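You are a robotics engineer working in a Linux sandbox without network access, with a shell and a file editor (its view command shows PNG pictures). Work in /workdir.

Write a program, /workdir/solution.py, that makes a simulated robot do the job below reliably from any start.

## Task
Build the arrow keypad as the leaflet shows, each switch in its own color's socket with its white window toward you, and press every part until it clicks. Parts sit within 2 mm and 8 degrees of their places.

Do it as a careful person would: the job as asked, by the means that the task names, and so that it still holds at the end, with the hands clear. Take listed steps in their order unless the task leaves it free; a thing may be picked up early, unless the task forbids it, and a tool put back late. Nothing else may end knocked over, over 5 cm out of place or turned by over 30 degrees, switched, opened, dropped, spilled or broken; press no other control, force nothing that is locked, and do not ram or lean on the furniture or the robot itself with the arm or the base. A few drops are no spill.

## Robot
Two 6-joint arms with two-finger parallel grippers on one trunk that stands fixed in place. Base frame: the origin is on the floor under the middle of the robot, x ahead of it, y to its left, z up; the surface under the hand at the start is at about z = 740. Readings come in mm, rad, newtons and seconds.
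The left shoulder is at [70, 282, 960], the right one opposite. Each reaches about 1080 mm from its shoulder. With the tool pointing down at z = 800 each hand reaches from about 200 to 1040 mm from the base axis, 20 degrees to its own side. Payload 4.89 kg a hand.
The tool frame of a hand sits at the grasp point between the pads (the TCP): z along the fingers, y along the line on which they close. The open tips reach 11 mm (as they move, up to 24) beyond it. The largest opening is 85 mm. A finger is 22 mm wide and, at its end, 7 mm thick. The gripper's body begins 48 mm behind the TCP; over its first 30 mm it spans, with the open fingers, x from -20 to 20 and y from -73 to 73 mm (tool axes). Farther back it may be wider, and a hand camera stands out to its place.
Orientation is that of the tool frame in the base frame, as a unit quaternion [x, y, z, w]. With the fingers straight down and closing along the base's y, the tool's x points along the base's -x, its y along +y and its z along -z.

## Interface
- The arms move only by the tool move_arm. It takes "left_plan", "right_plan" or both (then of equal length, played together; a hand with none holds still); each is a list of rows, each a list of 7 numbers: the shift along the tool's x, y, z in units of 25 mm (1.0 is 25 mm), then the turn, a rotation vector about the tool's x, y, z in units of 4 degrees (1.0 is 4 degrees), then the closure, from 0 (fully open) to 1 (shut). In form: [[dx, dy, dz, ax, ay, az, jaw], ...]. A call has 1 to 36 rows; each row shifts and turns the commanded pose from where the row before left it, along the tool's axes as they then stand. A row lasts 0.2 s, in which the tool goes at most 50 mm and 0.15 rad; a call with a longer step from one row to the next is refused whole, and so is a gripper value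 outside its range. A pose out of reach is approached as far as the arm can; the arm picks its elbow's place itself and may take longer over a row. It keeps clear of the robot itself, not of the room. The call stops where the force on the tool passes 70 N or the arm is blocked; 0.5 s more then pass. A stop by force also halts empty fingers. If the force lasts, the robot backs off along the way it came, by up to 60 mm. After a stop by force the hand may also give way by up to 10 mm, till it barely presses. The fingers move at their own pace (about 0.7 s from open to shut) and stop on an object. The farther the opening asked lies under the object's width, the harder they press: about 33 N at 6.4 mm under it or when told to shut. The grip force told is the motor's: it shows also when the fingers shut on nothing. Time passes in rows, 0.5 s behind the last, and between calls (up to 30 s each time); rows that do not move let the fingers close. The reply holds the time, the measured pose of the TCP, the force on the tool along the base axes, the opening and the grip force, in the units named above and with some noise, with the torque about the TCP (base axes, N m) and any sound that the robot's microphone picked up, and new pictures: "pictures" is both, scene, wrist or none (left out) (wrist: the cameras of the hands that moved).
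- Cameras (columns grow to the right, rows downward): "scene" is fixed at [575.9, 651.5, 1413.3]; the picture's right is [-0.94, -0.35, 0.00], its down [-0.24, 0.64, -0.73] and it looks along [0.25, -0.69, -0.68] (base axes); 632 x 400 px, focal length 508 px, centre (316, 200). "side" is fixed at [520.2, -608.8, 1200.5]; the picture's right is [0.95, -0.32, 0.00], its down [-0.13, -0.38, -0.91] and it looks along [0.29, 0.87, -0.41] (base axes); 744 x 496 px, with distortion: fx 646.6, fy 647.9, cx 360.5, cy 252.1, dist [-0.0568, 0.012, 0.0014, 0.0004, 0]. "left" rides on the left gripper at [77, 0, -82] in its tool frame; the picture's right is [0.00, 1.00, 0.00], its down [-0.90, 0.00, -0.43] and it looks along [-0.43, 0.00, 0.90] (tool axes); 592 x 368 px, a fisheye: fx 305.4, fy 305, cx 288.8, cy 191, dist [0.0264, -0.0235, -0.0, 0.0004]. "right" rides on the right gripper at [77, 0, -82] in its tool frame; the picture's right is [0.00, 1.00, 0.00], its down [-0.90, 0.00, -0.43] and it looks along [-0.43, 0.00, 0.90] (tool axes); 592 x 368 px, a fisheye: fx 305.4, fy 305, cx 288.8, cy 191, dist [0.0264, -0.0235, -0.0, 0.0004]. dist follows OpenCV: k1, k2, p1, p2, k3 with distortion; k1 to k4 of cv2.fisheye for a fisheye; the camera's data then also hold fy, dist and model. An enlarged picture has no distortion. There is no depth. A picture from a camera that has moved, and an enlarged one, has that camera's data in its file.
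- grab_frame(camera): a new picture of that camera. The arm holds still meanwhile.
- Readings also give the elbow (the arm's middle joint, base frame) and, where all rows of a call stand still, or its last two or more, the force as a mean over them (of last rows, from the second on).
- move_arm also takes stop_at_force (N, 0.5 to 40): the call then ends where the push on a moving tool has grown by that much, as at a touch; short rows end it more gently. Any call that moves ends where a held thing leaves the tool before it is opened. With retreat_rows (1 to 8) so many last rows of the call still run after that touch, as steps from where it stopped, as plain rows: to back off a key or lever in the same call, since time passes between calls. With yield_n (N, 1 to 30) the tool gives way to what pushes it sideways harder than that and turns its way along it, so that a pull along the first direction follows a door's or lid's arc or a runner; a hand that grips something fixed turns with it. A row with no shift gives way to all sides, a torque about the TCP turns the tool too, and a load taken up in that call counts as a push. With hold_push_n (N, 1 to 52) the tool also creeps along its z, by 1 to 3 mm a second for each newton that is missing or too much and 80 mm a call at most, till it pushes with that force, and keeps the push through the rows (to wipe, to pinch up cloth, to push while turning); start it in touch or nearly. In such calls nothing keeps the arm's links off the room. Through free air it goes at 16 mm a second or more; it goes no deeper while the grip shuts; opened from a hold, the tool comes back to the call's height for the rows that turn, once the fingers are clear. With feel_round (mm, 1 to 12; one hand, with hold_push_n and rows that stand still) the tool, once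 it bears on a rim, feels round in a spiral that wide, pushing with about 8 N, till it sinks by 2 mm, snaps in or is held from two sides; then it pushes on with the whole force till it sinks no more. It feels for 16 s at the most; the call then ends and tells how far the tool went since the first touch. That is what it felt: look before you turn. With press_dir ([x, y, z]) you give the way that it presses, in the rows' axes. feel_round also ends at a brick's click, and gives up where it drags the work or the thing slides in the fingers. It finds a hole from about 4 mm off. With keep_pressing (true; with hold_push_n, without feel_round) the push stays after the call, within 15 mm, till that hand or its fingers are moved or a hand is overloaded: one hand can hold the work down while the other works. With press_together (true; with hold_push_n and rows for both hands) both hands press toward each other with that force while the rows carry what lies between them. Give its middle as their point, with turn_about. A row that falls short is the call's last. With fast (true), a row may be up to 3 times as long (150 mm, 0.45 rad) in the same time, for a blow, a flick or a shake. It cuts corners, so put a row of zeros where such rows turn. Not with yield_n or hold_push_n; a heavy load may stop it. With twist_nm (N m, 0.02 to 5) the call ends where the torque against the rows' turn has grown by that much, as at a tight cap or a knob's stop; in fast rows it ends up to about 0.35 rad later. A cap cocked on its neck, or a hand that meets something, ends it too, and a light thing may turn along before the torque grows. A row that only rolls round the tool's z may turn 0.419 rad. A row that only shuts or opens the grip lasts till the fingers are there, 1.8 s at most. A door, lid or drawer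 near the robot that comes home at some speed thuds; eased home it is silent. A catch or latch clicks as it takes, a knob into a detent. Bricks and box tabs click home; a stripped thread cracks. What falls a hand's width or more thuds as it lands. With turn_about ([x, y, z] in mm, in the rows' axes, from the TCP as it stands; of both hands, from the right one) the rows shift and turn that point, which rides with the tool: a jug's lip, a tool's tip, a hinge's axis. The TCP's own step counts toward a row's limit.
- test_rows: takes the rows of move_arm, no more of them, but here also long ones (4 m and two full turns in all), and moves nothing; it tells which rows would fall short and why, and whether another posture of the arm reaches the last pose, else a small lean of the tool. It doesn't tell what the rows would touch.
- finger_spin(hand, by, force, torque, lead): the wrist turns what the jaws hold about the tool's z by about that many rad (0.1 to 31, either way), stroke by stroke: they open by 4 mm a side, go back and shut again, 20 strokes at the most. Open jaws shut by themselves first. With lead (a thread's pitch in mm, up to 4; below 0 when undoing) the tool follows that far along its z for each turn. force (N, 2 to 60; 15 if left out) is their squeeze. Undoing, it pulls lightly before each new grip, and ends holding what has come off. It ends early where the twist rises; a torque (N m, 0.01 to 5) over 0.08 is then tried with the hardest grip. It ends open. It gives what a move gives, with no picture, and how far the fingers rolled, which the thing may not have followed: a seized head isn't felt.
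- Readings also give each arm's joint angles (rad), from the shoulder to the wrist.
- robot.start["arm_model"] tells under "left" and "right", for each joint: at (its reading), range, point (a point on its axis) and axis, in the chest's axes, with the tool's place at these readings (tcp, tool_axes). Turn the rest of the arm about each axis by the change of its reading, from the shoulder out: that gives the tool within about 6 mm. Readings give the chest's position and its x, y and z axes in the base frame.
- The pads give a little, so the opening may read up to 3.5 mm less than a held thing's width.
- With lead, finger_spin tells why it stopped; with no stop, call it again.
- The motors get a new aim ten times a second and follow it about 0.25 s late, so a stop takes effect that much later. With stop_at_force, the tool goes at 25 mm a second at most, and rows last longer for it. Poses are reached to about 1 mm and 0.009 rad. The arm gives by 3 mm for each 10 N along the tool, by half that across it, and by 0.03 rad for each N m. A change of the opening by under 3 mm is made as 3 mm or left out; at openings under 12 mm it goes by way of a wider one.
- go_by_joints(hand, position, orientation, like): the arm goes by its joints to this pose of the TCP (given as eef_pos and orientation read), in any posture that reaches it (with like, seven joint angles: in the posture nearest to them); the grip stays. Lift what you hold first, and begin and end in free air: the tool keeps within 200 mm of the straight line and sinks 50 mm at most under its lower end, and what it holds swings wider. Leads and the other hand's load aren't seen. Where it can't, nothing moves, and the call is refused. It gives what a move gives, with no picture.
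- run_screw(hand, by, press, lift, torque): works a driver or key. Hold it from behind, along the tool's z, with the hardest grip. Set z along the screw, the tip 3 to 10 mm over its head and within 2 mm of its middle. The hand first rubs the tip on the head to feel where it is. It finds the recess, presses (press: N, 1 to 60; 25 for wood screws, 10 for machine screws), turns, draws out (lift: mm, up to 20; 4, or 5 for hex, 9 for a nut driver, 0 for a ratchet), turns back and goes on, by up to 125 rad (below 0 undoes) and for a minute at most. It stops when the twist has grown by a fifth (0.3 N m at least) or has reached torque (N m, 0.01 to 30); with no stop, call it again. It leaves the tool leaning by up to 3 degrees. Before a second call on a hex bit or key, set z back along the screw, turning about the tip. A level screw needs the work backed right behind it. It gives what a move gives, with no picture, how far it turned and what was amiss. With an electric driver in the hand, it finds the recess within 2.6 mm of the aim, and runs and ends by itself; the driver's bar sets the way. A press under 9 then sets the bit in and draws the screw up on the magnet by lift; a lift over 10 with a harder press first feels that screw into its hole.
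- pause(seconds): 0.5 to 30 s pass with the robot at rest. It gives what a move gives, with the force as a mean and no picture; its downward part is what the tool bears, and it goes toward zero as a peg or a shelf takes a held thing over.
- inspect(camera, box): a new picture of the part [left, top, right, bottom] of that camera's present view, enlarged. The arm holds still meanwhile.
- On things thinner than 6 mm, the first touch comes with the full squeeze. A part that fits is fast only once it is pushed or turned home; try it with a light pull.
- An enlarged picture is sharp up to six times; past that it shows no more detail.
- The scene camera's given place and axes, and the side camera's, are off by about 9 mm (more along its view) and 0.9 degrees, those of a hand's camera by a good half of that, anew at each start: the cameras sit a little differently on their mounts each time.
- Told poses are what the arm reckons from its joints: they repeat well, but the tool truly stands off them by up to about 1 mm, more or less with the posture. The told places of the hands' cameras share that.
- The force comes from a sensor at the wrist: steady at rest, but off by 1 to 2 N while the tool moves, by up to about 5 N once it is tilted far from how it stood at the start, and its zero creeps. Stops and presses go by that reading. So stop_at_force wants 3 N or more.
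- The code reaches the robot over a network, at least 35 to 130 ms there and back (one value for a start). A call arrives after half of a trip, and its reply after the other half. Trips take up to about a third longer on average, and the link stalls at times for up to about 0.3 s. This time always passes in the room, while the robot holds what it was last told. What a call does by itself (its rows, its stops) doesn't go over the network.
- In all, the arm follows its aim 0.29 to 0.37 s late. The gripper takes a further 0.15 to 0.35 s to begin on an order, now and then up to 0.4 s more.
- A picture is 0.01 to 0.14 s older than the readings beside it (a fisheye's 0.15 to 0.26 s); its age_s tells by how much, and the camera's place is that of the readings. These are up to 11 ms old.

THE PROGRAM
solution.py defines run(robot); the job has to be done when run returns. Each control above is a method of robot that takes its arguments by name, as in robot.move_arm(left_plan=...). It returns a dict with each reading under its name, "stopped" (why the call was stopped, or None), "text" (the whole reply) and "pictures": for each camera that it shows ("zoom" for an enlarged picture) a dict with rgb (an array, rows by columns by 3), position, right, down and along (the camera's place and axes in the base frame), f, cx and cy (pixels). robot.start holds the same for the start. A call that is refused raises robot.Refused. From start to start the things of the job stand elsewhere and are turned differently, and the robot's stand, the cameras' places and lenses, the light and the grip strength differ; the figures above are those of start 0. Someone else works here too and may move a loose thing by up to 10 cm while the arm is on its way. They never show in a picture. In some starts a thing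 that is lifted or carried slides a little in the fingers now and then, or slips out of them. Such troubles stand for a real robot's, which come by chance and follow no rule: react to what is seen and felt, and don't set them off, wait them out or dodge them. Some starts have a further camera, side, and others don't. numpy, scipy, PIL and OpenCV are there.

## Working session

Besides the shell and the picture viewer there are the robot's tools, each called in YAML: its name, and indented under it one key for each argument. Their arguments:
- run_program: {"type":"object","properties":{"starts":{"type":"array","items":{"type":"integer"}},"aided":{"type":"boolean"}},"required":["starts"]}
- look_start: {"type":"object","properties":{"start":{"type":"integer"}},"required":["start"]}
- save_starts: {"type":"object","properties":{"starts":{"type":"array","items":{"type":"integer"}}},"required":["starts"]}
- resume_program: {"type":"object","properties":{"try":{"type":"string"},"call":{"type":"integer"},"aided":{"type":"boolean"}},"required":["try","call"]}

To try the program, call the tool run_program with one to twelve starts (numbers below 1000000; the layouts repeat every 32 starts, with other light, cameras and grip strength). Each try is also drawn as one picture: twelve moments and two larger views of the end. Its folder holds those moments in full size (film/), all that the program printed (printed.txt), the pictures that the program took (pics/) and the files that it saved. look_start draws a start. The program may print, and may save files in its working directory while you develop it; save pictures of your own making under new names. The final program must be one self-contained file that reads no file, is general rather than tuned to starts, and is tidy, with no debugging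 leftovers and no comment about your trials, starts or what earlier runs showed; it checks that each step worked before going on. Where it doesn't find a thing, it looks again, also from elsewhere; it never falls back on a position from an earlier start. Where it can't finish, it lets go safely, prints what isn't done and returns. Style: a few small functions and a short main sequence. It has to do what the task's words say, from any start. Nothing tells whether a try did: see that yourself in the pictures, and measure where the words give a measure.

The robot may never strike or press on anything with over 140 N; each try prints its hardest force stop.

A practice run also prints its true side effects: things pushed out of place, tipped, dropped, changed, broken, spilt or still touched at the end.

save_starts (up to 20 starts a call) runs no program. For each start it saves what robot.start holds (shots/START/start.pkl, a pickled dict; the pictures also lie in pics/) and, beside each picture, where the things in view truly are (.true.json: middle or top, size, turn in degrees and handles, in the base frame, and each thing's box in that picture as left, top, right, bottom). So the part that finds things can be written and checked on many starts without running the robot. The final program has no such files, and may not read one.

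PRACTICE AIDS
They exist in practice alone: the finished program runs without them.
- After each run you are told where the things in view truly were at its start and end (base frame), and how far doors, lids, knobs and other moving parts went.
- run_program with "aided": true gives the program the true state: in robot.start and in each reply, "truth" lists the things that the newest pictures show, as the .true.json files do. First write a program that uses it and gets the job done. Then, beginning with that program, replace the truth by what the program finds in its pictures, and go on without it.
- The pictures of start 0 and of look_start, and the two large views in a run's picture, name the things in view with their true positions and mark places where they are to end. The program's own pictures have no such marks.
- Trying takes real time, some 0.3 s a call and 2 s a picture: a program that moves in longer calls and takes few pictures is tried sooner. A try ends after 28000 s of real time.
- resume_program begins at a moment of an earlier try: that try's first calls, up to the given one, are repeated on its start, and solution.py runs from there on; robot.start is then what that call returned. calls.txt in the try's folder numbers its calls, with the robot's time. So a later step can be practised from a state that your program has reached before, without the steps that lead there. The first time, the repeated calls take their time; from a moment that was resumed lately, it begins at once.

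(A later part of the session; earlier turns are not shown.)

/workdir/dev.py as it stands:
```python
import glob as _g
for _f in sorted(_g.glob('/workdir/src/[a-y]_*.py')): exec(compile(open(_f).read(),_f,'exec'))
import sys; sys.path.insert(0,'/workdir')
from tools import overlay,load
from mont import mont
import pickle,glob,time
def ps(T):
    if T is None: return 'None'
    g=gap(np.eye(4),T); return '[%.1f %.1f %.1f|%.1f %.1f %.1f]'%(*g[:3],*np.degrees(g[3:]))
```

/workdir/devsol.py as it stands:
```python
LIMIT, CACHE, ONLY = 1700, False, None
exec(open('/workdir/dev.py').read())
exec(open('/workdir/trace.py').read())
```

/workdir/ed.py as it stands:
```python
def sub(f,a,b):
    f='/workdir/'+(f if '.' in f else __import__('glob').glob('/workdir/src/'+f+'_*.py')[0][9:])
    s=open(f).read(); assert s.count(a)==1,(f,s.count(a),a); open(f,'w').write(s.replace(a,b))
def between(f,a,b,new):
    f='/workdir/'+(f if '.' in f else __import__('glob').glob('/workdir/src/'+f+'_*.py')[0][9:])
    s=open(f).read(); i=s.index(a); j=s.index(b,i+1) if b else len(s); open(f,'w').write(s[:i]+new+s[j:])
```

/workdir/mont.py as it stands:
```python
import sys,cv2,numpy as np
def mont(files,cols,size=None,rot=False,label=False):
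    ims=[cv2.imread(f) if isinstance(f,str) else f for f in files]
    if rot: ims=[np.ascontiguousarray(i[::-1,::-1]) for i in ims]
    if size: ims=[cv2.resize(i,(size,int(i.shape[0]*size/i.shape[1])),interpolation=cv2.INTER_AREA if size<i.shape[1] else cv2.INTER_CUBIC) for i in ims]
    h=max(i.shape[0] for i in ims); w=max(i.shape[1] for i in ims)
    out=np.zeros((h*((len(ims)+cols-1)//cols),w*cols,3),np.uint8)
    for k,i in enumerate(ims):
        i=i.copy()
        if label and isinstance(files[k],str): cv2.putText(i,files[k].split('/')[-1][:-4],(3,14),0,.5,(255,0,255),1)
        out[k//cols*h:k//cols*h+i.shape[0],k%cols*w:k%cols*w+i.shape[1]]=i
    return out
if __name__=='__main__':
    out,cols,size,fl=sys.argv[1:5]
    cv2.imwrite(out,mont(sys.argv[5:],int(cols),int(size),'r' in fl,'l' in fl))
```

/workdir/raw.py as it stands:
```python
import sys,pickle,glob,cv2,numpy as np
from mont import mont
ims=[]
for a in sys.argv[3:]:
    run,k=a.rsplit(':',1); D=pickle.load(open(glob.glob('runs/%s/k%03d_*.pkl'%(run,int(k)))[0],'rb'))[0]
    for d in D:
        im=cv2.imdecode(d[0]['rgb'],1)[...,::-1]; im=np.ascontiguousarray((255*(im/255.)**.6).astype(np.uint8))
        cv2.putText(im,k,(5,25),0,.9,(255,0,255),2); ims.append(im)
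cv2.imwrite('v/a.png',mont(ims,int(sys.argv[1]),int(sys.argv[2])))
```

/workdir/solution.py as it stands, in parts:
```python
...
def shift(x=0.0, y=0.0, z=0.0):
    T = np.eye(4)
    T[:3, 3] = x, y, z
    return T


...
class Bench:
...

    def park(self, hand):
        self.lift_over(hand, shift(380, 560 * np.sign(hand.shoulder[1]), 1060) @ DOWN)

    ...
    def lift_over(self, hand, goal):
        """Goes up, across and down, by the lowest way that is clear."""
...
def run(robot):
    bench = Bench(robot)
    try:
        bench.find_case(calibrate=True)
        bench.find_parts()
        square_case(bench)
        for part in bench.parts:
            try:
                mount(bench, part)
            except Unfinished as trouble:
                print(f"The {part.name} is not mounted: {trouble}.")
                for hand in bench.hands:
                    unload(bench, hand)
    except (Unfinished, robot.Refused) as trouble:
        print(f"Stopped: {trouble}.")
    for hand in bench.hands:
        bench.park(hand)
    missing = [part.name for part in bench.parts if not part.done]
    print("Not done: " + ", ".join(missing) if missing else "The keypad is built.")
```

run_program:
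  starts: [13,23]

```text
start 13: the program ran to its end; ended at 1133 s after 469 calls; force stops 0; side effects: none; picture: runs/020_start13/film.png
truly, at the start (base frame, mm): keypad case middle [797.0, -17.0, 766.0], turned 123.0 degrees; purple controller module middle [765.0, -218.0, 757.0], turned -179.0 degrees; display module middle [865.0, -148.0, 751.0], turned 174.0 degrees; blue key switch middle [695.0, 182.0, 749.0], turned 105.0 degrees; red key switch middle [574.0, 113.0, 749.0], turned 146.0 degrees; yellow key switch middle [801.0, -254.0, 759.0], turned -14.0 degrees; green key switch middle [806.0, 182.0, 749.0], turned 146.0 degrees; blue keycap middle [619.0, -115.0, 748.0], turned -109.0 degrees; red keycap middle [590.0, -128.0, 746.0], turned 74.0 degrees; yellow keycap middle [613.0, 253.0, 746.0], turned 100.0 degrees; green keycap middle [748.0, 109.0, 756.0], turned 107.0 degrees; knurled knob middle [648.0, -217.0, 758.0], turned 124.0 degrees; knurled knob middle [580.0, -189.0, 748.0], turned 33.0 degrees; blue usb lead middle [690.0, 290.0, 743.0]; green audio lead middle [690.0, 420.0, 743.0]; blue usb plug middle [792.0, 258.0, 745.0], turned -90.0 degrees
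truly, at the end (base frame, mm): keypad case middle [467.0, -12.0, 756.0], turned -90.0 degrees; purple controller module middle [467.0, 48.0, 769.0], turned -90.0 degrees; display module middle [498.0, -10.0, 769.0], turned -90.0 degrees; blue key switch middle [437.0, -24.0, 761.0], turned -90.0 degrees; red key switch middle [459.0, -24.0, 761.0], turned -90.0 degrees; yellow key switch middle [437.0, -2.0, 761.0], turned -90.0 degrees; green key switch middle [437.0, -46.0, 761.0], turned -90.0 degrees; blue keycap middle [437.0, -24.0, 773.0], turned -90.0 degrees; red keycap middle [459.0, -24.0, 773.0], turned -90.0 degrees; yellow keycap middle [437.0, -2.0, 773.0], turned -90.0 degrees; green keycap middle [437.0, -46.0, 773.0], turned -90.0 degrees; knurled knob middle [455.0, -76.0, 771.0], turned 155.0 degrees; knurled knob middle [495.0, -76.0, 771.0], turned 64.0 degrees
The keypad is built.

start 23: the program ran to its end; ended at 1307 s after 535 calls; force stops 0; side effects: none; picture: runs/020_start23/film.png
truly, at the start (base frame, mm): keypad case middle [791.0, 10.0, 766.0], turned 177.0 degrees; purple controller module middle [795.0, -149.0, 757.0], turned 110.0 degrees; display module middle [722.0, -149.0, 756.0], turned 66.0 degrees; blue key switch middle [682.0, -19.0, 759.0], turned 177.0 degrees; red key switch middle [849.0, 187.0, 759.0], turned 53.0 degrees; yellow key switch middle [664.0, -128.0, 759.0], turned -75.0 degrees; green key switch middle [594.0, 122.0, 749.0], turned -16.0 degrees; blue keycap middle [869.0, -82.0, 756.0], turned 88.0 degrees; red keycap middle [821.0, 261.0, 746.0], turned 2.0 degrees; yellow keycap middle [775.0, -70.0, 756.0], turned -1.0 degrees; green keycap middle [740.0,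 204.0, 753.0], turned -138.0 degrees; knurled knob middle [851.0, -158.0, 758.0], turned -135.0 degrees; knurled knob middle [658.0, -54.0, 758.0], turned -19.0 degrees; blue serial card middle [683.0, -292.0, 781.0], turned 180.0 degrees; red processor card middle [715.0, -292.0, 781.0], turned 180.0 degrees; white video card middle [747.0, -292.0, 781.0], turned 180.0 degrees
truly, at the end (base frame, mm): keypad case middle [535.0, -24.0, 756.0], turned -90.0 degrees; purple controller module middle [536.0, 36.0, 769.0], turned -90.0 degrees; display module middle [566.0, -22.0, 769.0], turned -90.0 degrees; blue key switch middle [505.0, -36.0, 761.0], turned -90.0 degrees; red key switch middle [527.0, -36.0, 761.0], turned -90.0 degrees; yellow key switch middle [505.0, -14.0, 761.0], turned -90.0 degrees; green key switch middle [505.0, -58.0, 761.0], turned -90.0 degrees; blue keycap middle [505.0, -36.0, 773.0], turned -90.0 degrees; red keycap middle [527.0, -36.0, 773.0], turned -90.0 degrees; yellow keycap middle [505.0, -14.0, 773.0], turned -90.0 degrees; green keycap middle [505.0, -58.0, 773.0], turned -90.0 degrees; knurled knob middle [523.0, -88.0, 771.0], turned -135.0 degrees; knurled knob middle [563.0, -88.0, 771.0], turned -49.0 degrees
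The keypad is built.
```

View /workdir/runs/020_start13/film.png

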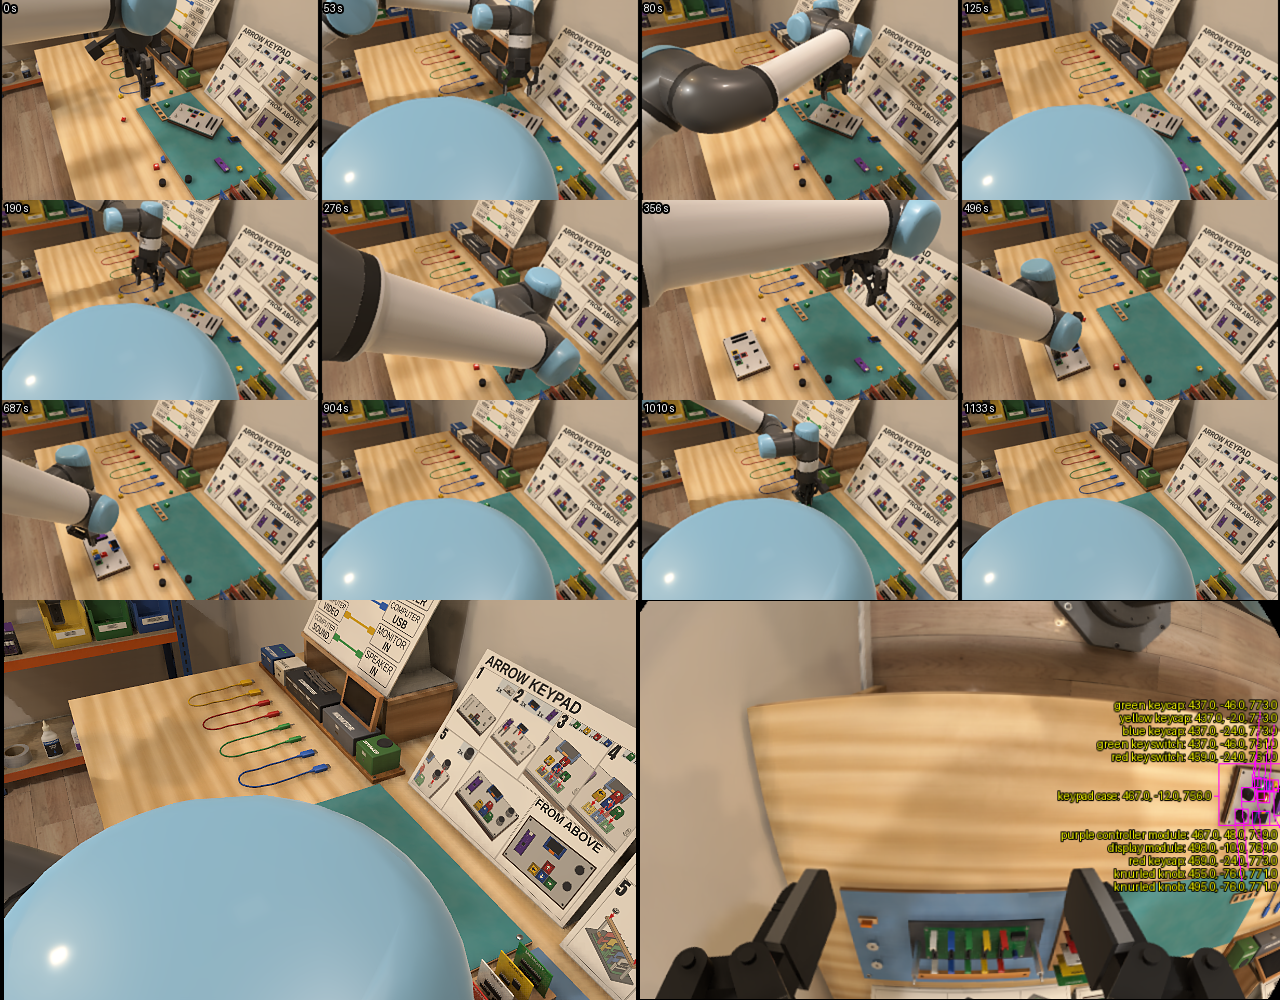

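```bash
cd /workdir && rm -rf runs/020*/pics; ls v pics | head -40; ls runs/019_start27/*.pkl | tail -8; k=$(ls runs/019_start27/k*_looks_seated.pkl | tail -3 | sed 's/.*\/k\([0-9]*\)_.*/019_start27:\1/' | tr '\n' ' '); python3 raw.py 3 420 $k
```

```text
pics:

v:
a.png
b.png
c1.png
c2.png
c3.png
c4.png
f016.png
f026.png
f045.png
f085.png
f2816.png
f2826.png
f2845.png
f2885.png
o1.txt
o2.txt
runs/019_start27/k102_sight_case.pkl
runs/019_start27/k103_looks_seated.pkl
runs/019_start27/k104_pick.pkl
runs/019_start27/k105_sight_load.pkl
runs/019_start27/k106_sight_case.pkl
runs/019_start27/k107_sight_case.pkl
runs/019_start27/k108_looks_seated.pkl
runs/019_start27/state_8a1e7f54e3.pkl
```

View /workdir/v/a.png

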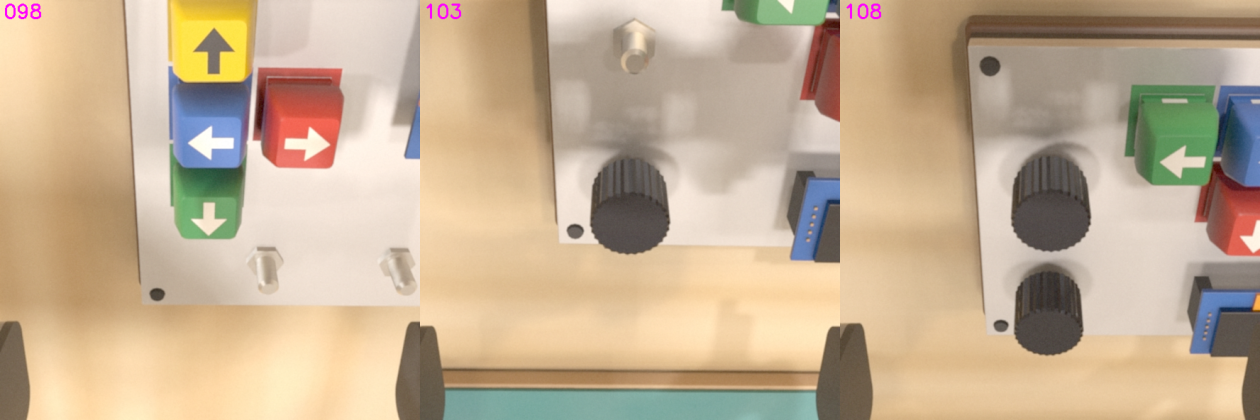

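```bash
cd /workdir && cat > e1.py <<'E'
from ed import *
sub('f','''    def park(self, hand):
        self.lift_over(hand, shift(380, 560 * np.sign''','''    def park(self, hand, aside=560):
        self.lift_over(hand, shift(380, aside * np.sign''')
sub('g','bench.park(hand)\n    missing','bench.park(hand, 300)\n    missing')
E
python3 e1.py; sed -i 's/1700/2400/' devsol.py; cp devsol.py solution.py; cat solution.py; df -h /workdir | tail -1
```

```text
LIMIT, CACHE, ONLY = 2400, False, None
exec(open('/workdir/dev.py').read())
exec(open('/workdir/trace.py').read())
/dev/vda        252G  4.4G   77G   6% /
```

run_program:
  starts: [29,30,31,40,49,52,54,56,33,35,44,60]

```text
start 29: the program ran to its end; ended at 974 s after 397 calls; force stops 0; side effects: none; picture: runs/021_start29/film.png
truly, at the start (base frame, mm): keypad case middle [755.0, 30.0, 766.0], turned -90.0 degrees; purple controller module middle [620.0, -80.0, 751.0], turned 165.0 degrees; display module middle [647.0, 15.0, 756.0], turned 105.0 degrees; blue key switch middle [794.0, 314.0, 749.0], turned -52.0 degrees; red key switch middle [735.0, 288.0, 749.0], turned 43.0 degrees; yellow key switch middle [740.0, 163.0, 759.0], turned 64.0 degrees; green key switch middle [850.0, 69.0, 759.0], turned 122.0 degrees; blue keycap middle [588.0, 248.0, 746.0], turned -136.0 degrees; red keycap middle [616.0, 64.0, 748.0], turned -92.0 degrees; yellow keycap middle [675.0, 106.0, 756.0], turned -2.0 degrees; green keycap middle [774.0, 188.0, 756.0], turned -9.0 degrees; knurled knob middle [530.0, 74.0, 748.0], turned -149.0 degrees; knurled knob middle [836.0, -84.0, 758.0], turned 141.0 degrees; blue serial card middle [683.0, -242.0, 781.0], turned 180.0 degrees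; red processor card middle [715.0, -242.0, 781.0], turned 180.0 degrees; white video card middle [747.0, -242.0, 781.0], turned 180.0 degrees
truly, at the end (base frame, mm): keypad case middle [756.0, 30.0, 766.0], turned -90.0 degrees; purple controller module middle [756.0, 90.0, 779.0], turned -90.0 degrees; display module middle [787.0, 32.0, 779.0], turned -90.0 degrees; blue key switch middle [726.0, 18.0, 771.0], turned -90.0 degrees; red key switch middle [748.0, 18.0, 771.0], turned -90.0 degrees; yellow key switch middle [726.0, 40.0, 771.0], turned -90.0 degrees; green key switch middle [726.0, -4.0, 771.0], turned -90.0 degrees; blue keycap middle [726.0, 18.0, 783.0], turned -90.0 degrees; red keycap middle [748.0, 18.0, 783.0], turned -90.0 degrees; yellow keycap middle [726.0, 40.0, 783.0], turned -90.0 degrees; green keycap middle [726.0, -4.0, 783.0], turned -90.0 degrees; knurled knob middle [744.0, -34.0, 781.0], turned -179.0 degrees; knurled knob middle [784.0, -34.0, 781.0], turned 139.0 degrees; blue serial card middle [683.0, -242.0, 781.0], turned 180.0 degrees; red processor card middle [715.0, -242.0, 781.0], turned 180.0 degrees
The keypad is built.

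start 30: the program ran to its end; ended at 1048 s after 430 calls; force stops 0; side effects: none; picture: runs/021_start30/film.png
truly, at the start (base frame, mm): keypad case middle [755.0, -20.0, 766.0], turned -90.0 degrees; purple controller module middle [630.0, 99.0, 755.0], turned -88.0 degrees; display module middle [770.0, -208.0, 756.0], turned -84.0 degrees; blue key switch middle [645.0, 25.0, 759.0], turned -10.0 degrees; red key switch middle [663.0, 198.0, 759.0], turned 105.0 degrees; yellow key switch middle [855.0, -47.0, 759.0], turned -163.0 degrees; green key switch middle [678.0, -41.0, 759.0], turned -171.0 degrees; blue keycap middle [793.0, 240.0, 746.0], turned 82.0 degrees; red keycap middle [581.0, 216.0, 746.0], turned -125.0 degrees; yellow keycap middle [864.0, 146.0, 756.0], turned 147.0 degrees; green keycap middle [892.0, 112.0, 748.0], turned 114.0 degrees; knurled knob middle [819.0, -185.0, 758.0], turned 169.0 degrees; knurled knob middle [837.0, -146.0, 758.0], turned 80.0 degrees; blue serial card middle [683.0, -292.0, 781.0], turned 180.0 degrees; red processor card middle [715.0, -292.0, 781.0], turned 180.0 degrees; white video card middle [747.0, -292.0, 781.0], turned 180.0 degrees
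truly, at the end (base frame, mm): keypad case middle [756.0, -55.0, 766.0], turned -90.0 degrees; purple controller module middle [757.0, 5.0, 779.0], turned -90.0 degrees; display module middle [788.0, -53.0, 779.0], turned -90.0 degrees; blue key switch middle [727.0, -68.0, 771.0], turned -90.0 degrees; red key switch middle [749.0, -68.0, 771.0], turned -90.0 degrees; yellow key switch middle [726.0, -46.0, 771.0], turned -90.0 degrees; green key switch middle [727.0, -90.0, 771.0], turned -90.0 degrees; blue keycap middle [727.0, -68.0, 783.0], turned -90.0 degrees; red keycap middle [749.0, -68.0, 783.0], turned -90.0 degrees; yellow keycap middle [726.0, -46.0, 783.0], turned -90.0 degrees; green keycap middle [727.0, -90.0, 783.0], turned -89.0 degrees; knurled knob middle [745.0, -120.0, 781.0], turned 167.0 degrees; knurled knob middle [785.0, -119.0, 781.0], turned 79.0 degrees; blue serial card middle [683.0, -292.0, 781.0], turned 180.0 degrees; red processor card middle [715.0, -292.0, 781.0], turned 180.0 degrees; blue usb lead middle [690.0, 340.0, 743.0]
The keypad is built.

start 31: the program ran to its end; ended at 1197 s after 474 calls; force stops 0; side effects: none; picture: runs/021_start31/film.png
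truly, at the start (base frame, mm): keypad case middle [805.0, -70.0, 766.0], turned -90.0 degrees; purple controller module middle [911.0, -51.0, 757.0], turned 83.0 degrees; display module middle [608.0, -90.0, 746.0], turned 79.0 degrees; blue key switch middle [914.0, 99.0, 759.0], turned 83.0 degrees; red key switch middle [690.0, -75.0, 759.0], turned -45.0 degrees; yellow key switch middle [717.0, 46.0, 759.0], turned 28.0 degrees; green key switch middle [697.0, 176.0, 749.0], turned -57.0 degrees; blue keycap middle [558.0, 46.0, 746.0], turned -8.0 degrees; red keycap middle [751.0, 205.0, 746.0], turned 168.0 degrees; yellow keycap middle [751.0, -195.0, 756.0], turned -177.0 degrees; green keycap middle [827.0, 196.0, 746.0], turned 44.0 degrees; knurled knob middle [717.0, -113.0, 758.0], turned -35.0 degrees; knurled knob middle [915.0, -237.0, 758.0], turned 98.0 degrees; blue serial card middle [733.0, -342.0, 781.0], turned 180.0 degrees; red processor card middle [765.0, -342.0, 781.0], turned 180.0 degrees; white video card middle [797.0, -342.0, 781.0], turned 180.0 degrees
truly, at the end (base frame, mm): keypad case middle [806.0, -70.0, 766.0], turned -90.0 degrees; purple controller module middle [807.0, -10.0, 779.0], turned -90.0 degrees; display module middle [837.0, -68.0, 779.0], turned -90.0 degrees; blue key switch middle [776.0, -82.0, 771.0], turned -90.0 degrees; red key switch middle [798.0, -82.0, 771.0], turned -90.0 degrees; yellow key switch middle [776.0, -60.0, 771.0], turned -90.0 degrees; green key switch middle [776.0, -104.0, 771.0], turned -90.0 degrees; blue keycap middle [776.0, -82.0, 783.0], turned -90.0 degrees; red keycap middle [798.0, -82.0, 783.0], turned -90.0 degrees; yellow keycap middle [776.0, -60.0, 783.0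], turned -90.0 degrees; green keycap middle [776.0, -104.0, 783.0], turned -91.0 degrees; knurled knob middle [794.0, -134.0, 781.0], turned -36.0 degrees; knurled knob middle [834.0, -134.0, 781.0], turned 100.0 degrees
The keypad is built.

start 40: the program ran to its end; ended at 999 s after 406 calls; force stops 0; side effects: none; picture: runs/021_start40/film.png
truly, at the start (base frame, mm): keypad case middle [893.0, 73.0, 766.0], turned 1.0 degrees; purple controller module middle [919.0, -97.0, 757.0], turned -114.0 degrees; display module middle [938.0, -164.0, 756.0], turned 36.0 degrees; blue key switch middle [867.0, 153.0, 759.0], turned 71.0 degrees; red key switch middle [832.0, 298.0, 749.0], turned -154.0 degrees; yellow key switch middle [752.0, 182.0, 759.0], turned -147.0 degrees; green key switch middle [709.0, 105.0, 749.0], turned 49.0 degrees; blue keycap middle [758.0, 42.0, 756.0], turned 60.0 degrees; red keycap middle [656.0, 66.0, 746.0], turned -146.0 degrees; yellow keycap middle [971.0, -49.0, 756.0], turned -136.0 degrees; green keycap middle [763.0, -24.0, 756.0], turned 156.0 degrees; knurled knob middle [752.0, -168.0, 758.0], turned -169.0 degrees; knurled knob middle [707.0, -33.0, 748.0], turned -20.0 degrees; blue usb lead middle [790.0, 390.0, 743.0]; blue serial card middle [783.0, -242.0, 781.0], turned 180.0 degrees; red processor card middle [815.0, -242.0, 781.0], turned 180.0 degrees
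truly, at the end (base frame, mm): keypad case middle [592.0, -96.0, 756.0], turned -90.0 degrees; purple controller module middle [593.0, -36.0, 769.0], turned -90.0 degrees; display module middle [623.0, -94.0, 769.0], turned -90.0 degrees; blue key switch middle [562.0, -108.0, 761.0], turned -90.0 degrees; red key switch middle [584.0, -108.0, 761.0], turned -90.0 degrees; yellow key switch middle [562.0, -86.0, 761.0], turned -90.0 degrees; green key switch middle [562.0, -130.0, 761.0], turned -90.0 degrees; blue keycap middle [562.0, -108.0, 773.0], turned -90.0 degrees; red keycap middle [584.0, -108.0, 773.0], turned -90.0 degrees; yellow keycap middle [562.0, -86.0, 773.0], turned -90.0 degrees; green keycap middle [562.0, -130.0, 773.0], turned -90.0 degrees; knurled knob middle [620.0, -160.0, 771.0], turned -138.0 degrees; knurled knob middle [580.0, -160.0, 771.0], turned 11.0 degrees
The keypad is built.

start 49: the program ran to its end; ended at 876 s after 379 calls; force stops 0; side effects: none; picture: runs/021_start49/film.png
truly, at the start (base frame, mm): keypad case middle [679.0, 22.0, 766.0], turned -92.0 degrees; purple controller module middle [804.0, -60.0, 757.0], turned -99.0 degrees; display module middle [577.0, 63.0, 751.0], turned -24.0 degrees; blue key switch middle [766.0, 119.0, 759.0], turned 65.0 degrees; red key switch middle [573.0, 289.0, 748.0], turned -1.0 degrees; yellow key switch middle [463.0, 2.0, 749.0], turned 138.0 degrees; green key switch middle [707.0, 190.0, 759.0], turned 123.0 degrees; blue keycap middle [611.0, 185.0, 756.0], turned 163.0 degrees; red keycap middle [553.0, 198.0, 746.0], turned 63.0 degrees; yellow keycap middle [525.0, 60.0, 746.0], turned -15.0 degrees; green keycap middle [821.0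, 5.0, 756.0], turned 177.0 degrees; knurled knob middle [570.0, -5.0, 748.0], turned 8.0 degrees; knurled knob middle [743.0, -98.0, 758.0], turned 180.0 degrees; blue usb lead middle [640.0, 440.0, 743.0]; blue serial card middle [633.0, -192.0, 781.0], turned 180.0 degrees; blue usb plug middle [742.0, 408.0, 745.0], turned -90.0 degrees
truly, at the end (base frame, mm): keypad case middle [680.0, 21.0, 766.0], turned -92.0 degrees; purple controller module middle [683.0, 81.0, 779.0], turned -92.0 degrees; display module middle [711.0, 22.0, 779.0], turned -92.0 degrees; blue key switch middle [650.0, 10.0, 771.0], turned -92.0 degrees; red key switch middle [672.0, 10.0, 771.0], turned -92.0 degrees; yellow key switch middle [650.0, 32.0, 771.0], turned -92.0 degrees; green key switch middle [649.0, -12.0, 771.0], turned -92.0 degrees; blue keycap middle [650.0, 10.0, 783.0], turned -91.0 degrees; red keycap middle [672.0, 10.0, 783.0], turned -92.0 degrees; yellow keycap middle [650.0, 32.0, 783.0], turned -92.0 degrees; green keycap middle [649.0, -12.0, 783.0], turned -92.0 degrees; knurled knob middle [666.0, -42.0, 781.0], turned 9.0 degrees; knurled knob middle [706.0, -44.0, 781.0], turned -152.0 degrees; blue serial card middle [633.0, -192.0, 781.0], turned 180.0 degrees; red processor card middle [665.0, -192.0, 781.0], turned 180.0 degrees; blue usb lead middle [640.0, 440.0, 743.0]
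The keypad is built.

start 52: the program ran to its end; ended at 3134 s after 1243 calls; force stops 0; side effects: none; picture: runs/021_start52/film.png
truly, at the start (base frame, mm): keypad case middle [855.0, -20.0, 766.0], turned -90.0 degrees; purple controller module middle [973.0, -7.0, 757.0], turned 24.0 degrees; display module middle [678.0, -55.0, 746.0], turned -8.0 degrees; blue key switch middle [756.0, 138.0, 759.0], turned 169.0 degrees; red key switch middle [968.0, 197.0, 759.0], turned 161.0 degrees; yellow key switch middle [853.0, 156.0, 759.0], turned 140.0 degrees; green key switch middle [765.0, -142.0, 759.0], turned 102.0 degrees; blue keycap middle [740.0, -99.0, 756.0], turned 141.0 degrees; red keycap middle [707.0, 59.0, 746.0], turned 37.0 degrees; yellow keycap middle [873.0, 234.0, 746.0], turned -125.0 degrees; green keycap middle [775.0, 255.0, 746.0], turned -31.0 degrees; knurled knob middle [618.0, -161.0, 748.0], turned -120.0 degrees; knurled knob middle [784.0, -224.0, 758.0], turned 115.0 degrees; blue serial card middle [783.0, -292.0, 781.0], turned 180.0 degrees; red processor card middle [815.0, -292.0, 781.0], turned 180.0 degrees; white video card middle [847.0, -292.0, 781.0], turned 180.0 degrees
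truly, at the end (base frame, mm): keypad case middle [859.0, -62.0, 766.0], turned -90.0 degrees; purple controller module middle [860.0, -2.0, 779.0], turned -90.0 degrees; display module middle [890.0, -60.0, 778.0], turned -90.0 degrees; blue key switch middle [829.0, -74.0, 771.0], turned -90.0 degrees; red key switch middle [1001.0, 174.0, 750.0], turned -63.0 degrees; yellow key switch middle [853.0, 156.0, 759.0], turned 140.0 degrees; green key switch middle [765.0, -142.0, 759.0], turned 102.0 degrees; blue keycap middle [740.0, -99.0, 756.0], turned 141.0 degrees; red keycap middle [707.0, 59.0, 746.0], turned 37.0 degrees; yellow keycap middle [873.0, 234.0, 746.0], turned -125.0 degrees; green keycap middle [775.0, 255.0, 746.0], turned -31.0 degrees; knurled knob middle [618.0, -161.0, 748.0], turned -120.0 degrees; knurled knob middle [784.0, -224.0, 758.0], turned 115.0 degrees; green memory card middle [911.0, -292.0, 781.0], turned 180.0 degrees; keypad leaflet middle [1105.0, -28.0, 873.0], turned -90.0 degrees; yellow clock card middle [879.0, -292.0, 781.0], turned 180.0 degrees
watchdog

start 54: the program ran to its end; ended at 1055 s after 455 calls; force stops 0; side effects: none; picture: runs/021_start54/film.png
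truly, at the start (base frame, mm): keypad case middle [644.0, 63.0, 762.0], turned 88.0 degrees; purple controller module middle [774.0, 189.0, 757.0], turned -85.0 degrees; display module middle [896.0, 109.0, 756.0], turned 75.0 degrees; blue key switch middle [737.0, 100.0, 759.0], turned -48.0 degrees; red key switch middle [799.0, 228.0, 759.0], turned -51.0 degrees; yellow key switch middle [707.0, 308.0, 759.0], turned -138.0 degrees; green key switch middle [928.0, 258.0, 749.0], turned -10.0 degrees; blue keycap middle [875.0, 267.0, 756.0], turned 14.0 degrees; red keycap middle [698.0, 214.0, 756.0], turned 80.0 degrees; yellow keycap middle [884.0, 49.0, 756.0], turned 25.0 degrees; green keycap middle [789.0, 299.0, 756.0], turned -177.0 degrees; knurled knob middle [692.0, -111.0, 758.0], turned -137.0 degrees; knurled knob middle [882.0, -93.0, 758.0], turned -111.0 degrees; blue serial card middle [733.0, -192.0, 781.0], turned 180.0 degrees; blue usb lead middle [740.0, 440.0, 743.0]; red processor card middle [765.0, -192.0, 781.0], turned 180.0 degrees
truly, at the end (base frame, mm): keypad case middle [569.0, 59.0, 756.0], turned -89.0 degrees; purple controller module middle [569.0, 119.0, 769.0], turned -89.0 degrees; display module middle [600.0, 61.0, 769.0], turned -89.0 degrees; blue key switch middle [539.0, 47.0, 761.0], turned -89.0 degrees; red key switch middle [561.0, 47.0, 761.0], turned -90.0 degrees; yellow key switch middle [539.0, 69.0, 761.0], turned -90.0 degrees; green key switch middle [539.0, 25.0, 761.0], turned -89.0 degrees; blue keycap middle [539.0, 47.0, 773.0], turned -89.0 degrees; red keycap middle [561.0, 47.0, 773.0], turned -89.0 degrees; yellow keycap middle [539.0, 69.0, 773.0], turned -89.0 degrees; green keycap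 middle [539.0, 25.0, 773.0], turned -89.0 degrees; knurled knob middle [558.0, -5.0, 771.0], turned -107.0 degrees; knurled knob middle [598.0, -5.0, 771.0], turned -171.0 degrees
The keypad is built.

start 56: the program ran to its end; ended at 965 s after 405 calls; force stops 0; side effects: none; picture: runs/021_start56/film.png
truly, at the start (base frame, mm): keypad case middle [755.0, 80.0, 766.0], turned -90.0 degrees; purple controller module middle [839.0, -49.0, 757.0], turned 73.0 degrees; display module middle [656.0, -20.0, 756.0], turned -81.0 degrees; blue key switch middle [773.0, -102.0, 759.0], turned -99.0 degrees; red key switch middle [738.0, 338.0, 749.0], turned -65.0 degrees; yellow key switch middle [727.0, -129.0, 759.0], turned -9.0 degrees; green key switch middle [564.0, 153.0, 749.0], turned -115.0 degrees; blue keycap middle [871.0, 218.0, 756.0], turned 135.0 degrees; red keycap middle [570.0, 333.0, 746.0], turned 11.0 degrees; yellow keycap middle [663.0, 340.0, 746.0], turned -111.0 degrees; green keycap middle [655.0, 188.0, 756.0], turned 169.0 degrees; knurled knob middle [869.0, 64.0, 758.0], turned 176.0 degrees; knurled knob middle [660.0, 53.0, 758.0], turned -47.0 degrees; blue serial card middle [683.0, -192.0, 781.0], turned 180.0 degrees; red processor card middle [715.0, -192.0, 781.0], turned 180.0 degrees; white video card middle [747.0, -192.0, 781.0], turned 180.0 degrees
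truly, at the end (base frame, mm): keypad case middle [756.0, 79.0, 766.0], turned -90.0 degrees; purple controller module middle [757.0, 139.0, 779.0], turned -90.0 degrees; display module middle [787.0, 81.0, 779.0], turned -90.0 degrees; blue key switch middle [726.0, 67.0, 771.0], turned -89.0 degrees; red key switch middle [748.0, 67.0, 771.0], turned -90.0 degrees; yellow key switch middle [726.0, 89.0, 771.0], turned -90.0 degrees; green key switch middle [726.0, 45.0, 771.0], turned -90.0 degrees; blue keycap middle [726.0, 67.0, 783.0], turned -90.0 degrees; red keycap middle [748.0, 67.0, 783.0], turned -90.0 degrees; yellow keycap middle [726.0, 89.0, 783.0], turned -90.0 degrees; green keycap middle [726.0, 45.0, 783.0], turned -90.0 degrees; knurled knob middle [784.0, 15.0, 781.0], turned -155.0 degrees; knurled knob middle [744.0, 15.0, 781.0], turned -16.0 degrees; blue serial card middle [683.0, -192.0, 781.0], turned 180.0 degrees; red processor card middle [715.0, -192.0, 781.0], turned 180.0 degrees
The keypad is built.

start 33: the program ran to its end; ended at 1066 s after 438 calls; force stops 0; side effects: none; picture: runs/021_start33/film.png
truly, at the start (base frame, mm): keypad case middle [805.0, -20.0, 766.0], turned -90.0 degrees; purple controller module middle [616.0, 20.0, 747.0], turned -84.0 degrees; display module middle [852.0, -154.0, 756.0], turned -85.0 degrees; blue key switch middle [865.0, 235.0, 749.0], turned -17.0 degrees; red key switch middle [920.0, 10.0, 759.0], turned 85.0 degrees; yellow key switch middle [729.0, 49.0, 759.0], turned -175.0 degrees; green key switch middle [725.0, 152.0, 759.0], turned 77.0 degrees; blue keycap middle [917.0, -167.0, 756.0], turned -152.0 degrees; red keycap middle [936.0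, 86.0, 746.0], turned 5.0 degrees; yellow keycap middle [766.0, 276.0, 746.0], turned 163.0 degrees; green keycap middle [595.0, 143.0, 746.0], turned 104.0 degrees; knurled knob middle [645.0, 61.0, 748.0], turned 174.0 degrees; knurled knob middle [705.0, -20.0, 758.0], turned -123.0 degrees; green audio lead middle [740.0, 470.0, 743.0]; blue usb lead middle [740.0, 340.0, 743.0]; green audio plug middle [844.0, 438.0, 745.0], turned -90.0 degrees
truly, at the end (base frame, mm): keypad case middle [806.0, -20.0, 766.0], turned -90.0 degrees; purple controller module middle [806.0, 40.0, 779.0], turned -90.0 degrees; display module middle [837.0, -18.0, 779.0], turned -90.0 degrees; blue key switch middle [776.0, -32.0, 771.0], turned -90.0 degrees; red key switch middle [798.0, -32.0, 771.0], turned -90.0 degrees; yellow key switch middle [776.0, -10.0, 771.0], turned -91.0 degrees; green key switch middle [776.0, -54.0, 771.0], turned -90.0 degrees; blue keycap middle [776.0, -32.0, 783.0], turned -90.0 degrees; red keycap middle [798.0, -32.0, 783.0], turned -90.0 degrees; yellow keycap middle [776.0, -10.0, 783.0], turned -93.0 degrees; green keycap middle [776.0, -54.0, 783.0], turned -90.0 degrees; knurled knob middle [794.0, -84.0, 781.0], turned 144.0 degrees; knurled knob middle [834.0, -84.0, 781.0], turned -153.0 degrees
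The keypad is built.

start 35: the program ran to its end; ended at 982 s after 431 calls; force stops 0; side effects: none; picture: runs/021_start35/film.png
truly, at the start (base frame, mm): keypad case middle [480.0, -214.0, 764.0], turned -24.0 degrees; purple controller module middle [703.0, -198.0, 757.0], turned -102.0 degrees; display module middle [692.0, -305.0, 756.0], turned 84.0 degrees; blue key switch middle [694.0, 42.0, 749.0], turned -89.0 degrees; red key switch middle [640.0, -199.0, 759.0], turned -47.0 degrees; yellow key switch middle [433.0, -341.0, 749.0], turned -163.0 degrees; green key switch middle [495.0, -36.0, 759.0], turned -101.0 degrees; blue keycap middle [426.0, 55.0, 746.0], turned 120.0 degrees; red keycap middle [660.0, -129.0, 756.0], turned -168.0 degrees; yellow keycap middle [629.0, -29.0, 756.0], turned -54.0 degrees; green keycap middle [701.0, -144.0, 756.0], turned 144.0 degrees; knurled knob middle [585.0, -417.0, 758.0], turned -36.0 degrees; knurled knob middle [503.0, -91.0, 758.0], turned 9.0 degrees; blue usb plug middle [642.0, 108.0, 745.0], turned -90.0 degrees; blue usb plug middle [642.0, 172.0, 745.0], turned -90.0 degrees; green audio plug middle [645.0, 238.0, 745.0], turned -90.0 degrees
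truly, at the end (base frame, mm): keypad case middle [552.0, -263.0, 766.0], turned -90.0 degrees; purple controller module middle [552.0, -203.0, 779.0], turned -90.0 degrees; display module middle [583.0, -261.0, 779.0], turned -90.0 degrees; blue key switch middle [522.0, -275.0, 771.0], turned -90.0 degrees; red key switch middle [544.0, -275.0, 771.0], turned -90.0 degrees; yellow key switch middle [522.0, -253.0, 771.0], turned -90.0 degrees; green key switch middle [522.0, -297.0, 771.0], turned -90.0 degrees; blue keycap middle [522.0, -275.0, 783.0], turned -90.0 degrees; red keycap middle [544.0, -275.0, 783.0], turned -90.0 degrees; yellow keycap middle [522.0, -253.0, 783.0], turned -90.0 degrees; green keycap middle [522.0, -297.0, 783.0], turned -90.0 degrees; knurled knob middle [580.0, -327.0, 781.0], turned 53.0 degrees; knurled knob middle [540.0, -327.0, 781.0], turned -18.0 degrees; green audio lead middle [540.0, 270.0, 743.0]; blue serial card middle [533.0, -492.0, 781.0], turned 180.0 degrees; red processor card middle [565.0, -492.0, 781.0], turned 180.0 degrees
The keypad is built.

start 44: the program ran to its end; ended at 1359 s after 555 calls; force stops 0; side effects: none; picture: runs/021_start44/film.png
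truly, at the start (base frame, mm): keypad case middle [785.0, 23.0, 766.0], turned -78.0 degrees; purple controller module middle [673.0, 23.0, 753.0], turned -69.0 degrees; display module middle [896.0, -92.0, 756.0], turned 112.0 degrees; blue key switch middle [842.0, 215.0, 759.0], turned -96.0 degrees; red key switch middle [800.0, 238.0, 759.0], turned -122.0 degrees; yellow key switch middle [792.0, 200.0, 759.0], turned 130.0 degrees; green key switch middle [887.0, 198.0, 759.0], turned -129.0 degrees; blue keycap middle [946.0, 160.0, 748.0], turned 99.0 degrees; red keycap middle [931.0, -37.0, 752.0], turned 108.0 degrees; yellow keycap middle [795.0, 282.0, 746.0], turned 179.0 degrees; green keycap middle [670.0, 241.0, 748.0], turned -12.0 degrees; knurled knob middle [662.0, -57.0, 748.0], turned -140.0 degrees; knurled knob middle [628.0, -127.0, 748.0], turned -158.0 degrees; blue serial card middle [733.0, -242.0, 781.0], turned 180.0 degrees; red processor card middle [765.0, -242.0, 781.0], turned 180.0 degrees; white video card middle [797.0, -242.0, 781.0], turned 180.0 degrees
truly, at the end (base frame, mm): keypad case middle [515.0, -72.0, 756.0], turned -90.0 degrees; purple controller module middle [516.0, -12.0, 769.0], turned -90.0 degrees; display module middle [546.0, -70.0, 769.0], turned -90.0 degrees; blue key switch middle [484.0, -84.0, 761.0], turned -90.0 degrees; red key switch middle [506.0, -84.0, 761.0], turned -90.0 degrees; yellow key switch middle [485.0, -62.0, 761.0], turned -91.0 degrees; green key switch middle [484.0, -106.0, 761.0], turned -90.0 degrees; blue keycap middle [484.0, -84.0, 773.0], turned -91.0 degrees; red keycap middle [506.0, -84.0, 773.0], turned -91.0 degrees; yellow keycap middle [485.0, -62.0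, 773.0], turned -90.0 degrees; green keycap middle [484.0, -106.0, 773.0], turned -90.0 degrees; knurled knob middle [502.0, -136.0, 771.0], turned -169.0 degrees; knurled knob middle [542.0, -136.0, 771.0], turned 171.0 degrees
The keypad is built.

start 60: the program ran to its end; ended at 1334 s after 553 calls; force stops 0; side effects: none; picture: runs/021_start60/film.png
truly, at the start (base frame, mm): keypad case middle [605.0, -20.0, 766.0], turned -90.0 degrees; purple controller module middle [628.0, -197.0, 757.0], turned -111.0 degrees; display module middle [505.0, -70.0, 756.0], turned 82.0 degrees; blue key switch middle [736.0, -151.0, 748.0], turned -40.0 degrees; red key switch middle [565.0, 282.0, 749.0], turned 114.0 degrees; yellow key switch middle [577.0, 167.0, 759.0], turned 15.0 degrees; green key switch middle [393.0, 166.0, 749.0], turned -129.0 degrees; blue keycap middle [691.0, 58.0, 756.0], turned -127.0 degrees; red keycap middle [582.0, 115.0, 756.0], turned 100.0 degrees; yellow keycap middle [717.0, 189.0, 756.0], turned -89.0 degrees; green keycap middle [576.0, -148.0, 756.0], turned -148.0 degrees; knurled knob middle [699.0, -155.0, 758.0], turned -84.0 degrees; knurled knob middle [533.0, -155.0, 758.0], turned 18.0 degrees; blue serial card middle [533.0, -292.0, 781.0], turned 180.0 degrees; red processor card middle [565.0, -292.0, 781.0], turned 180.0 degrees; white video card middle [597.0, -292.0, 781.0], turned 180.0 degrees
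truly, at the end (base frame, mm): keypad case middle [606.0, -20.0, 766.0], turned -90.0 degrees; purple controller module middle [606.0, 40.0, 779.0], turned -90.0 degrees; display module middle [637.0, -18.0, 779.0], turned -90.0 degrees; blue key switch middle [576.0, -32.0, 771.0], turned -90.0 degrees; red key switch middle [598.0, -32.0, 771.0], turned -90.0 degrees; yellow key switch middle [576.0, -10.0, 771.0], turned -90.0 degrees; green key switch middle [576.0, -54.0, 771.0], turned -90.0 degrees; blue keycap middle [576.0, -32.0, 783.0], turned -90.0 degrees; red keycap middle [598.0, -32.0, 783.0], turned -90.0 degrees; yellow keycap middle [576.0, -10.0, 783.0], turned -90.0 degrees; green keycap middle [576.0, -54.0, 783.0], turned -88.0 degrees; knurled knob middle [634.0, -84.0, 781.0], turned -53.0 degrees; knurled knob middle [594.0, -84.0, 781.0], turned 48.0 degrees; blue serial card middle [533.0, -292.0, 781.0], turned 180.0 degrees; red processor card middle [565.0, -292.0, 781.0], turned 180.0 degrees; white video card middle [597.0, -292.0, 781.0], turned 180.0 degrees
The keypad is built.
```

```bash
cd /workdir && rm -rf runs/021*/pics; python3 sm.py runs/021_start* | cut -c1-420
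```

```text
## 021_start29
  pre mc mc rec0.51:k007 rec0.42:k016 rec0.28:k017 fp
  ys@501 pick(ysL,0) slid i2.6 press* H0.11
  rk@615 fp pick(rkL,33) set12 loc pick(rkR,0) i1.4 press* H0.19
  yk@731 pick(ykL,0) slid i1.2 press* H-0.10
## 021_start30
  pre mc mc rec0.03:k016 rec0.03:k017 rec0.03:k018 fp
  d@276 pick(dR,0) sight_c0.17:k023 sight_c0.12:k024 sight_c0.07:k025 sight_c0.07:k026 sight_c0.34:k027 sight_c0.13:k028 sight_c0.13:k029 sight_c0.25:k030 sight_c0.13:k031 sight_c0.07:k032 mcX mc i5.7 P-0.7* H-0.06
  gk@694 fp pick(gkL,3) set105 loc fp pick(gkR,31) set12 slid loc pick(gkR,0) i1.4 press* H-0.19
## 021_start31
  pre mc mc rec0.67:k011 rec0.03:k013 rec0.39:k016 fp['red switch']
  c@407 rec0.03:k027 rec0.40:k028 rec0.03:k029 fp['red switch'] pick(cR,6) set0 loc pick(cR,0) <travel 7 : the held thing left> travelX LOST insX loc fp pick(cL,0) i5.9 P-0.4* H0.81
  bs@566 pick(bsL,0) i2.3 press* looks_s0.41:k046 H-0.05
  rs@604 fp pick(rsR,33) set75 slid loc fp pick(rsL,33) set0 loc pick(rsR,0) i1.4 press* H-0.04
  ys@762 pick(ysR,0) slid i2.3 press* H0.30
  bk@835 pick(bkR,0) slid i2.2 P0.2* H-0.12
## 021_start33
  pre mc mc rec-0.12:k011 rec0.47:k015 rec0.41:k016 fp
  c@388 pick(cR,0) i6.1 P-0.3* looks_s0.40:k031 H0.20
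  rs@461 fp pick(rsL,12) set0 loc pick(rsR,0) i1.1 press* H-0.03
  ys@558 pick(ysR,0) slid i1.6 press* H-0.01
  gs@594 pick(gsR,0) slid i2.1 press* H0.02
  rk@669 fp pick(rkL,12) set0 loc pick(rkR,0) i2.7 P0.2* H-0.21
  yk@759 fp pick(ykL,0) set0 slid loc pick(ykL,0) i1.2 press* H-0.04
  gk@845 pick(gkR,0) slid i1.0 press* H-0.19
## 021_start35
  pre mc mc rec0.03:k012 fp['red switch'] pick(cL,5) set0 mc
  d@425 pick(dR,0) X loc pick(dR,0) i6.0 P-0.5* H-0.14
  bs@525 fp pick(bsR,0) pick0.41:k035 X loc pick(bsR,0) i1.7 press* H0.34
  rs@608 fp pick(rsR,7) set75 loc fp pick(rsR,27) set0 slid loc pick(rsR,0) i1.2 press* H-0.01
  rk@865 pick(rkR,0) slid i2.6 P0.3* H-0.25
## 021_start40
  pre mc mc fp pick(cL,0) set0 mc
  d@415 fp pick(dR,6) set0 slid loc pick(dL,0) i5.7 P-0.2* H0.12
  yk@772 fp pick(ykR,18) set0 loc pick(ykL,0) i2.2 press* H-0.08
## 021_start44
  pre mc mc rec0.39:k014 fp pick(cL,0) pick0.04:k020 X mcX mc pick(cL,0) set0 mc
  c@534 pick(cR,15) i6.1 P-0.4* H1.70 loc mc H1.82 press H0.50
  bs@592 pick(bsL,0) slid i2.1 press* H-0.06
  bk@740 fp pick(bkL,3) set105 slid loc fp pick(bkR,33) set12 loc pick(bkR,0) i1.3 press* H0.09
  rk@895 fp pick(rkR,15) pick0.32:k078 X loc fp pick(rkR,14) set106 loc fp pick(rkL,21) set24 loc pick(rkL,0) i2.4 P-3.7* H-0.11
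  gk@1114 fp pick(gkL,32) <pick 5 : the force on the to> X loc fp pick(gkR,32) set12 loc pick(gkR,0) i2.3 P-0.1* H0.03
  bk@1233 pick(bkR,0) i0.7 press press* H-0.05
## 021_start49
  pre mc mc fp
  rs@496 fp pick(rsL,33) <pick 5 : the force on the to> X loc fp pick(rsR,33) set0 loc pick(rsL,0) i2.9 press* H0.04
## 021_start52
  pre mcX mc mc fp
  c@353 fp pick(cL,30) set0 loc pick(cL,0) i5.9 P-0.9* H0.45
  rs@486 fp nogrip SHOVE nogrip nogrip loc rec0.03:k046 rec0.03:k047 fp['red switch'] loc rec0.03:k049 fp['red switch'] rec0.03:k051 rec0.03:k052 fp['red switch'] rec0.03:k054 rec0.38:k055 rec0.03:k056 fp rec0.03:k059 fp['red switch'] loc rec0.03:k061 rec0.03:k062 rec0.03:k063 fp['red switch'] rec0.03:k065 rec0.03:k066 fp['red switch'] rec0.36:k068 rec0.03:k069 rec0.03:k070 rec0.03:k071 rec0.68:k072 fp rec0.03:k075 f
## 021_start54
  pre mc mc rec0.42:k013 rec0.41:k014 fp pick(cL,7) set0 mc
  d@311 pick(dL,0) X loc pick(dL,0) <travel 4 : the held thing left> travelX LOST insX loc rec0.38:k027 fp fp pick(dL,48) set79 loc pick(dR,0) slid i6.2 P-0.0* H0.21
  bs@495 pick(bsL,0) slid i2.9 press* H0.44
  ys@557 pick(ysL,0) slid i1.8 press* H-0.05
  gs@591 fp pick(gsL,0) set0 loc pick(gsL,0) i1.0 press* H0.05
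## 021_start56
  pre mc mc rec0.40:k016 rec0.39:k017 fp
  d@284 pick(dL,0) X loc rec0.03:k022 fp pick(dL,0) slid i5.9 P-0.7* H-0.09
  c@371 pick(cL,0) i6.2 P3.9 P-0.5* H-0.06
  ys@485 fp pick(ysR,6) set0 slid loc pick(ysL,0) i1.4 press* H-0.13
## 021_start60
  pre mc mc rec0.40:k014 fp
  c@323 fp pick(cR,0) set0 loc pick(cR,0) i6.2 P-0.2* H0.53
  bs@409 fp pick(bsR,3) set75 slid loc fp pick(bsL,27) set0 loc fp pick(bsL,33) pick0.00:k043 <pick 5 : the force on the to> X loc rec0.44:k044 rec0.03:k045 fp fp pick(bsR,33) set0 loc pick(bsL,0) i1.4 press* H0.19
  rs@708 fp pick(rsL,0) set0 loc pick(rsL,0) i1.6 press* H-0.03
  rk@917 fp pick(rkL,0) set0 loc pick(rkL,0) i1.2 press* H-0.11
  yk@1003 pick(ykL,0) slid i1.1 press* H-0.17
```

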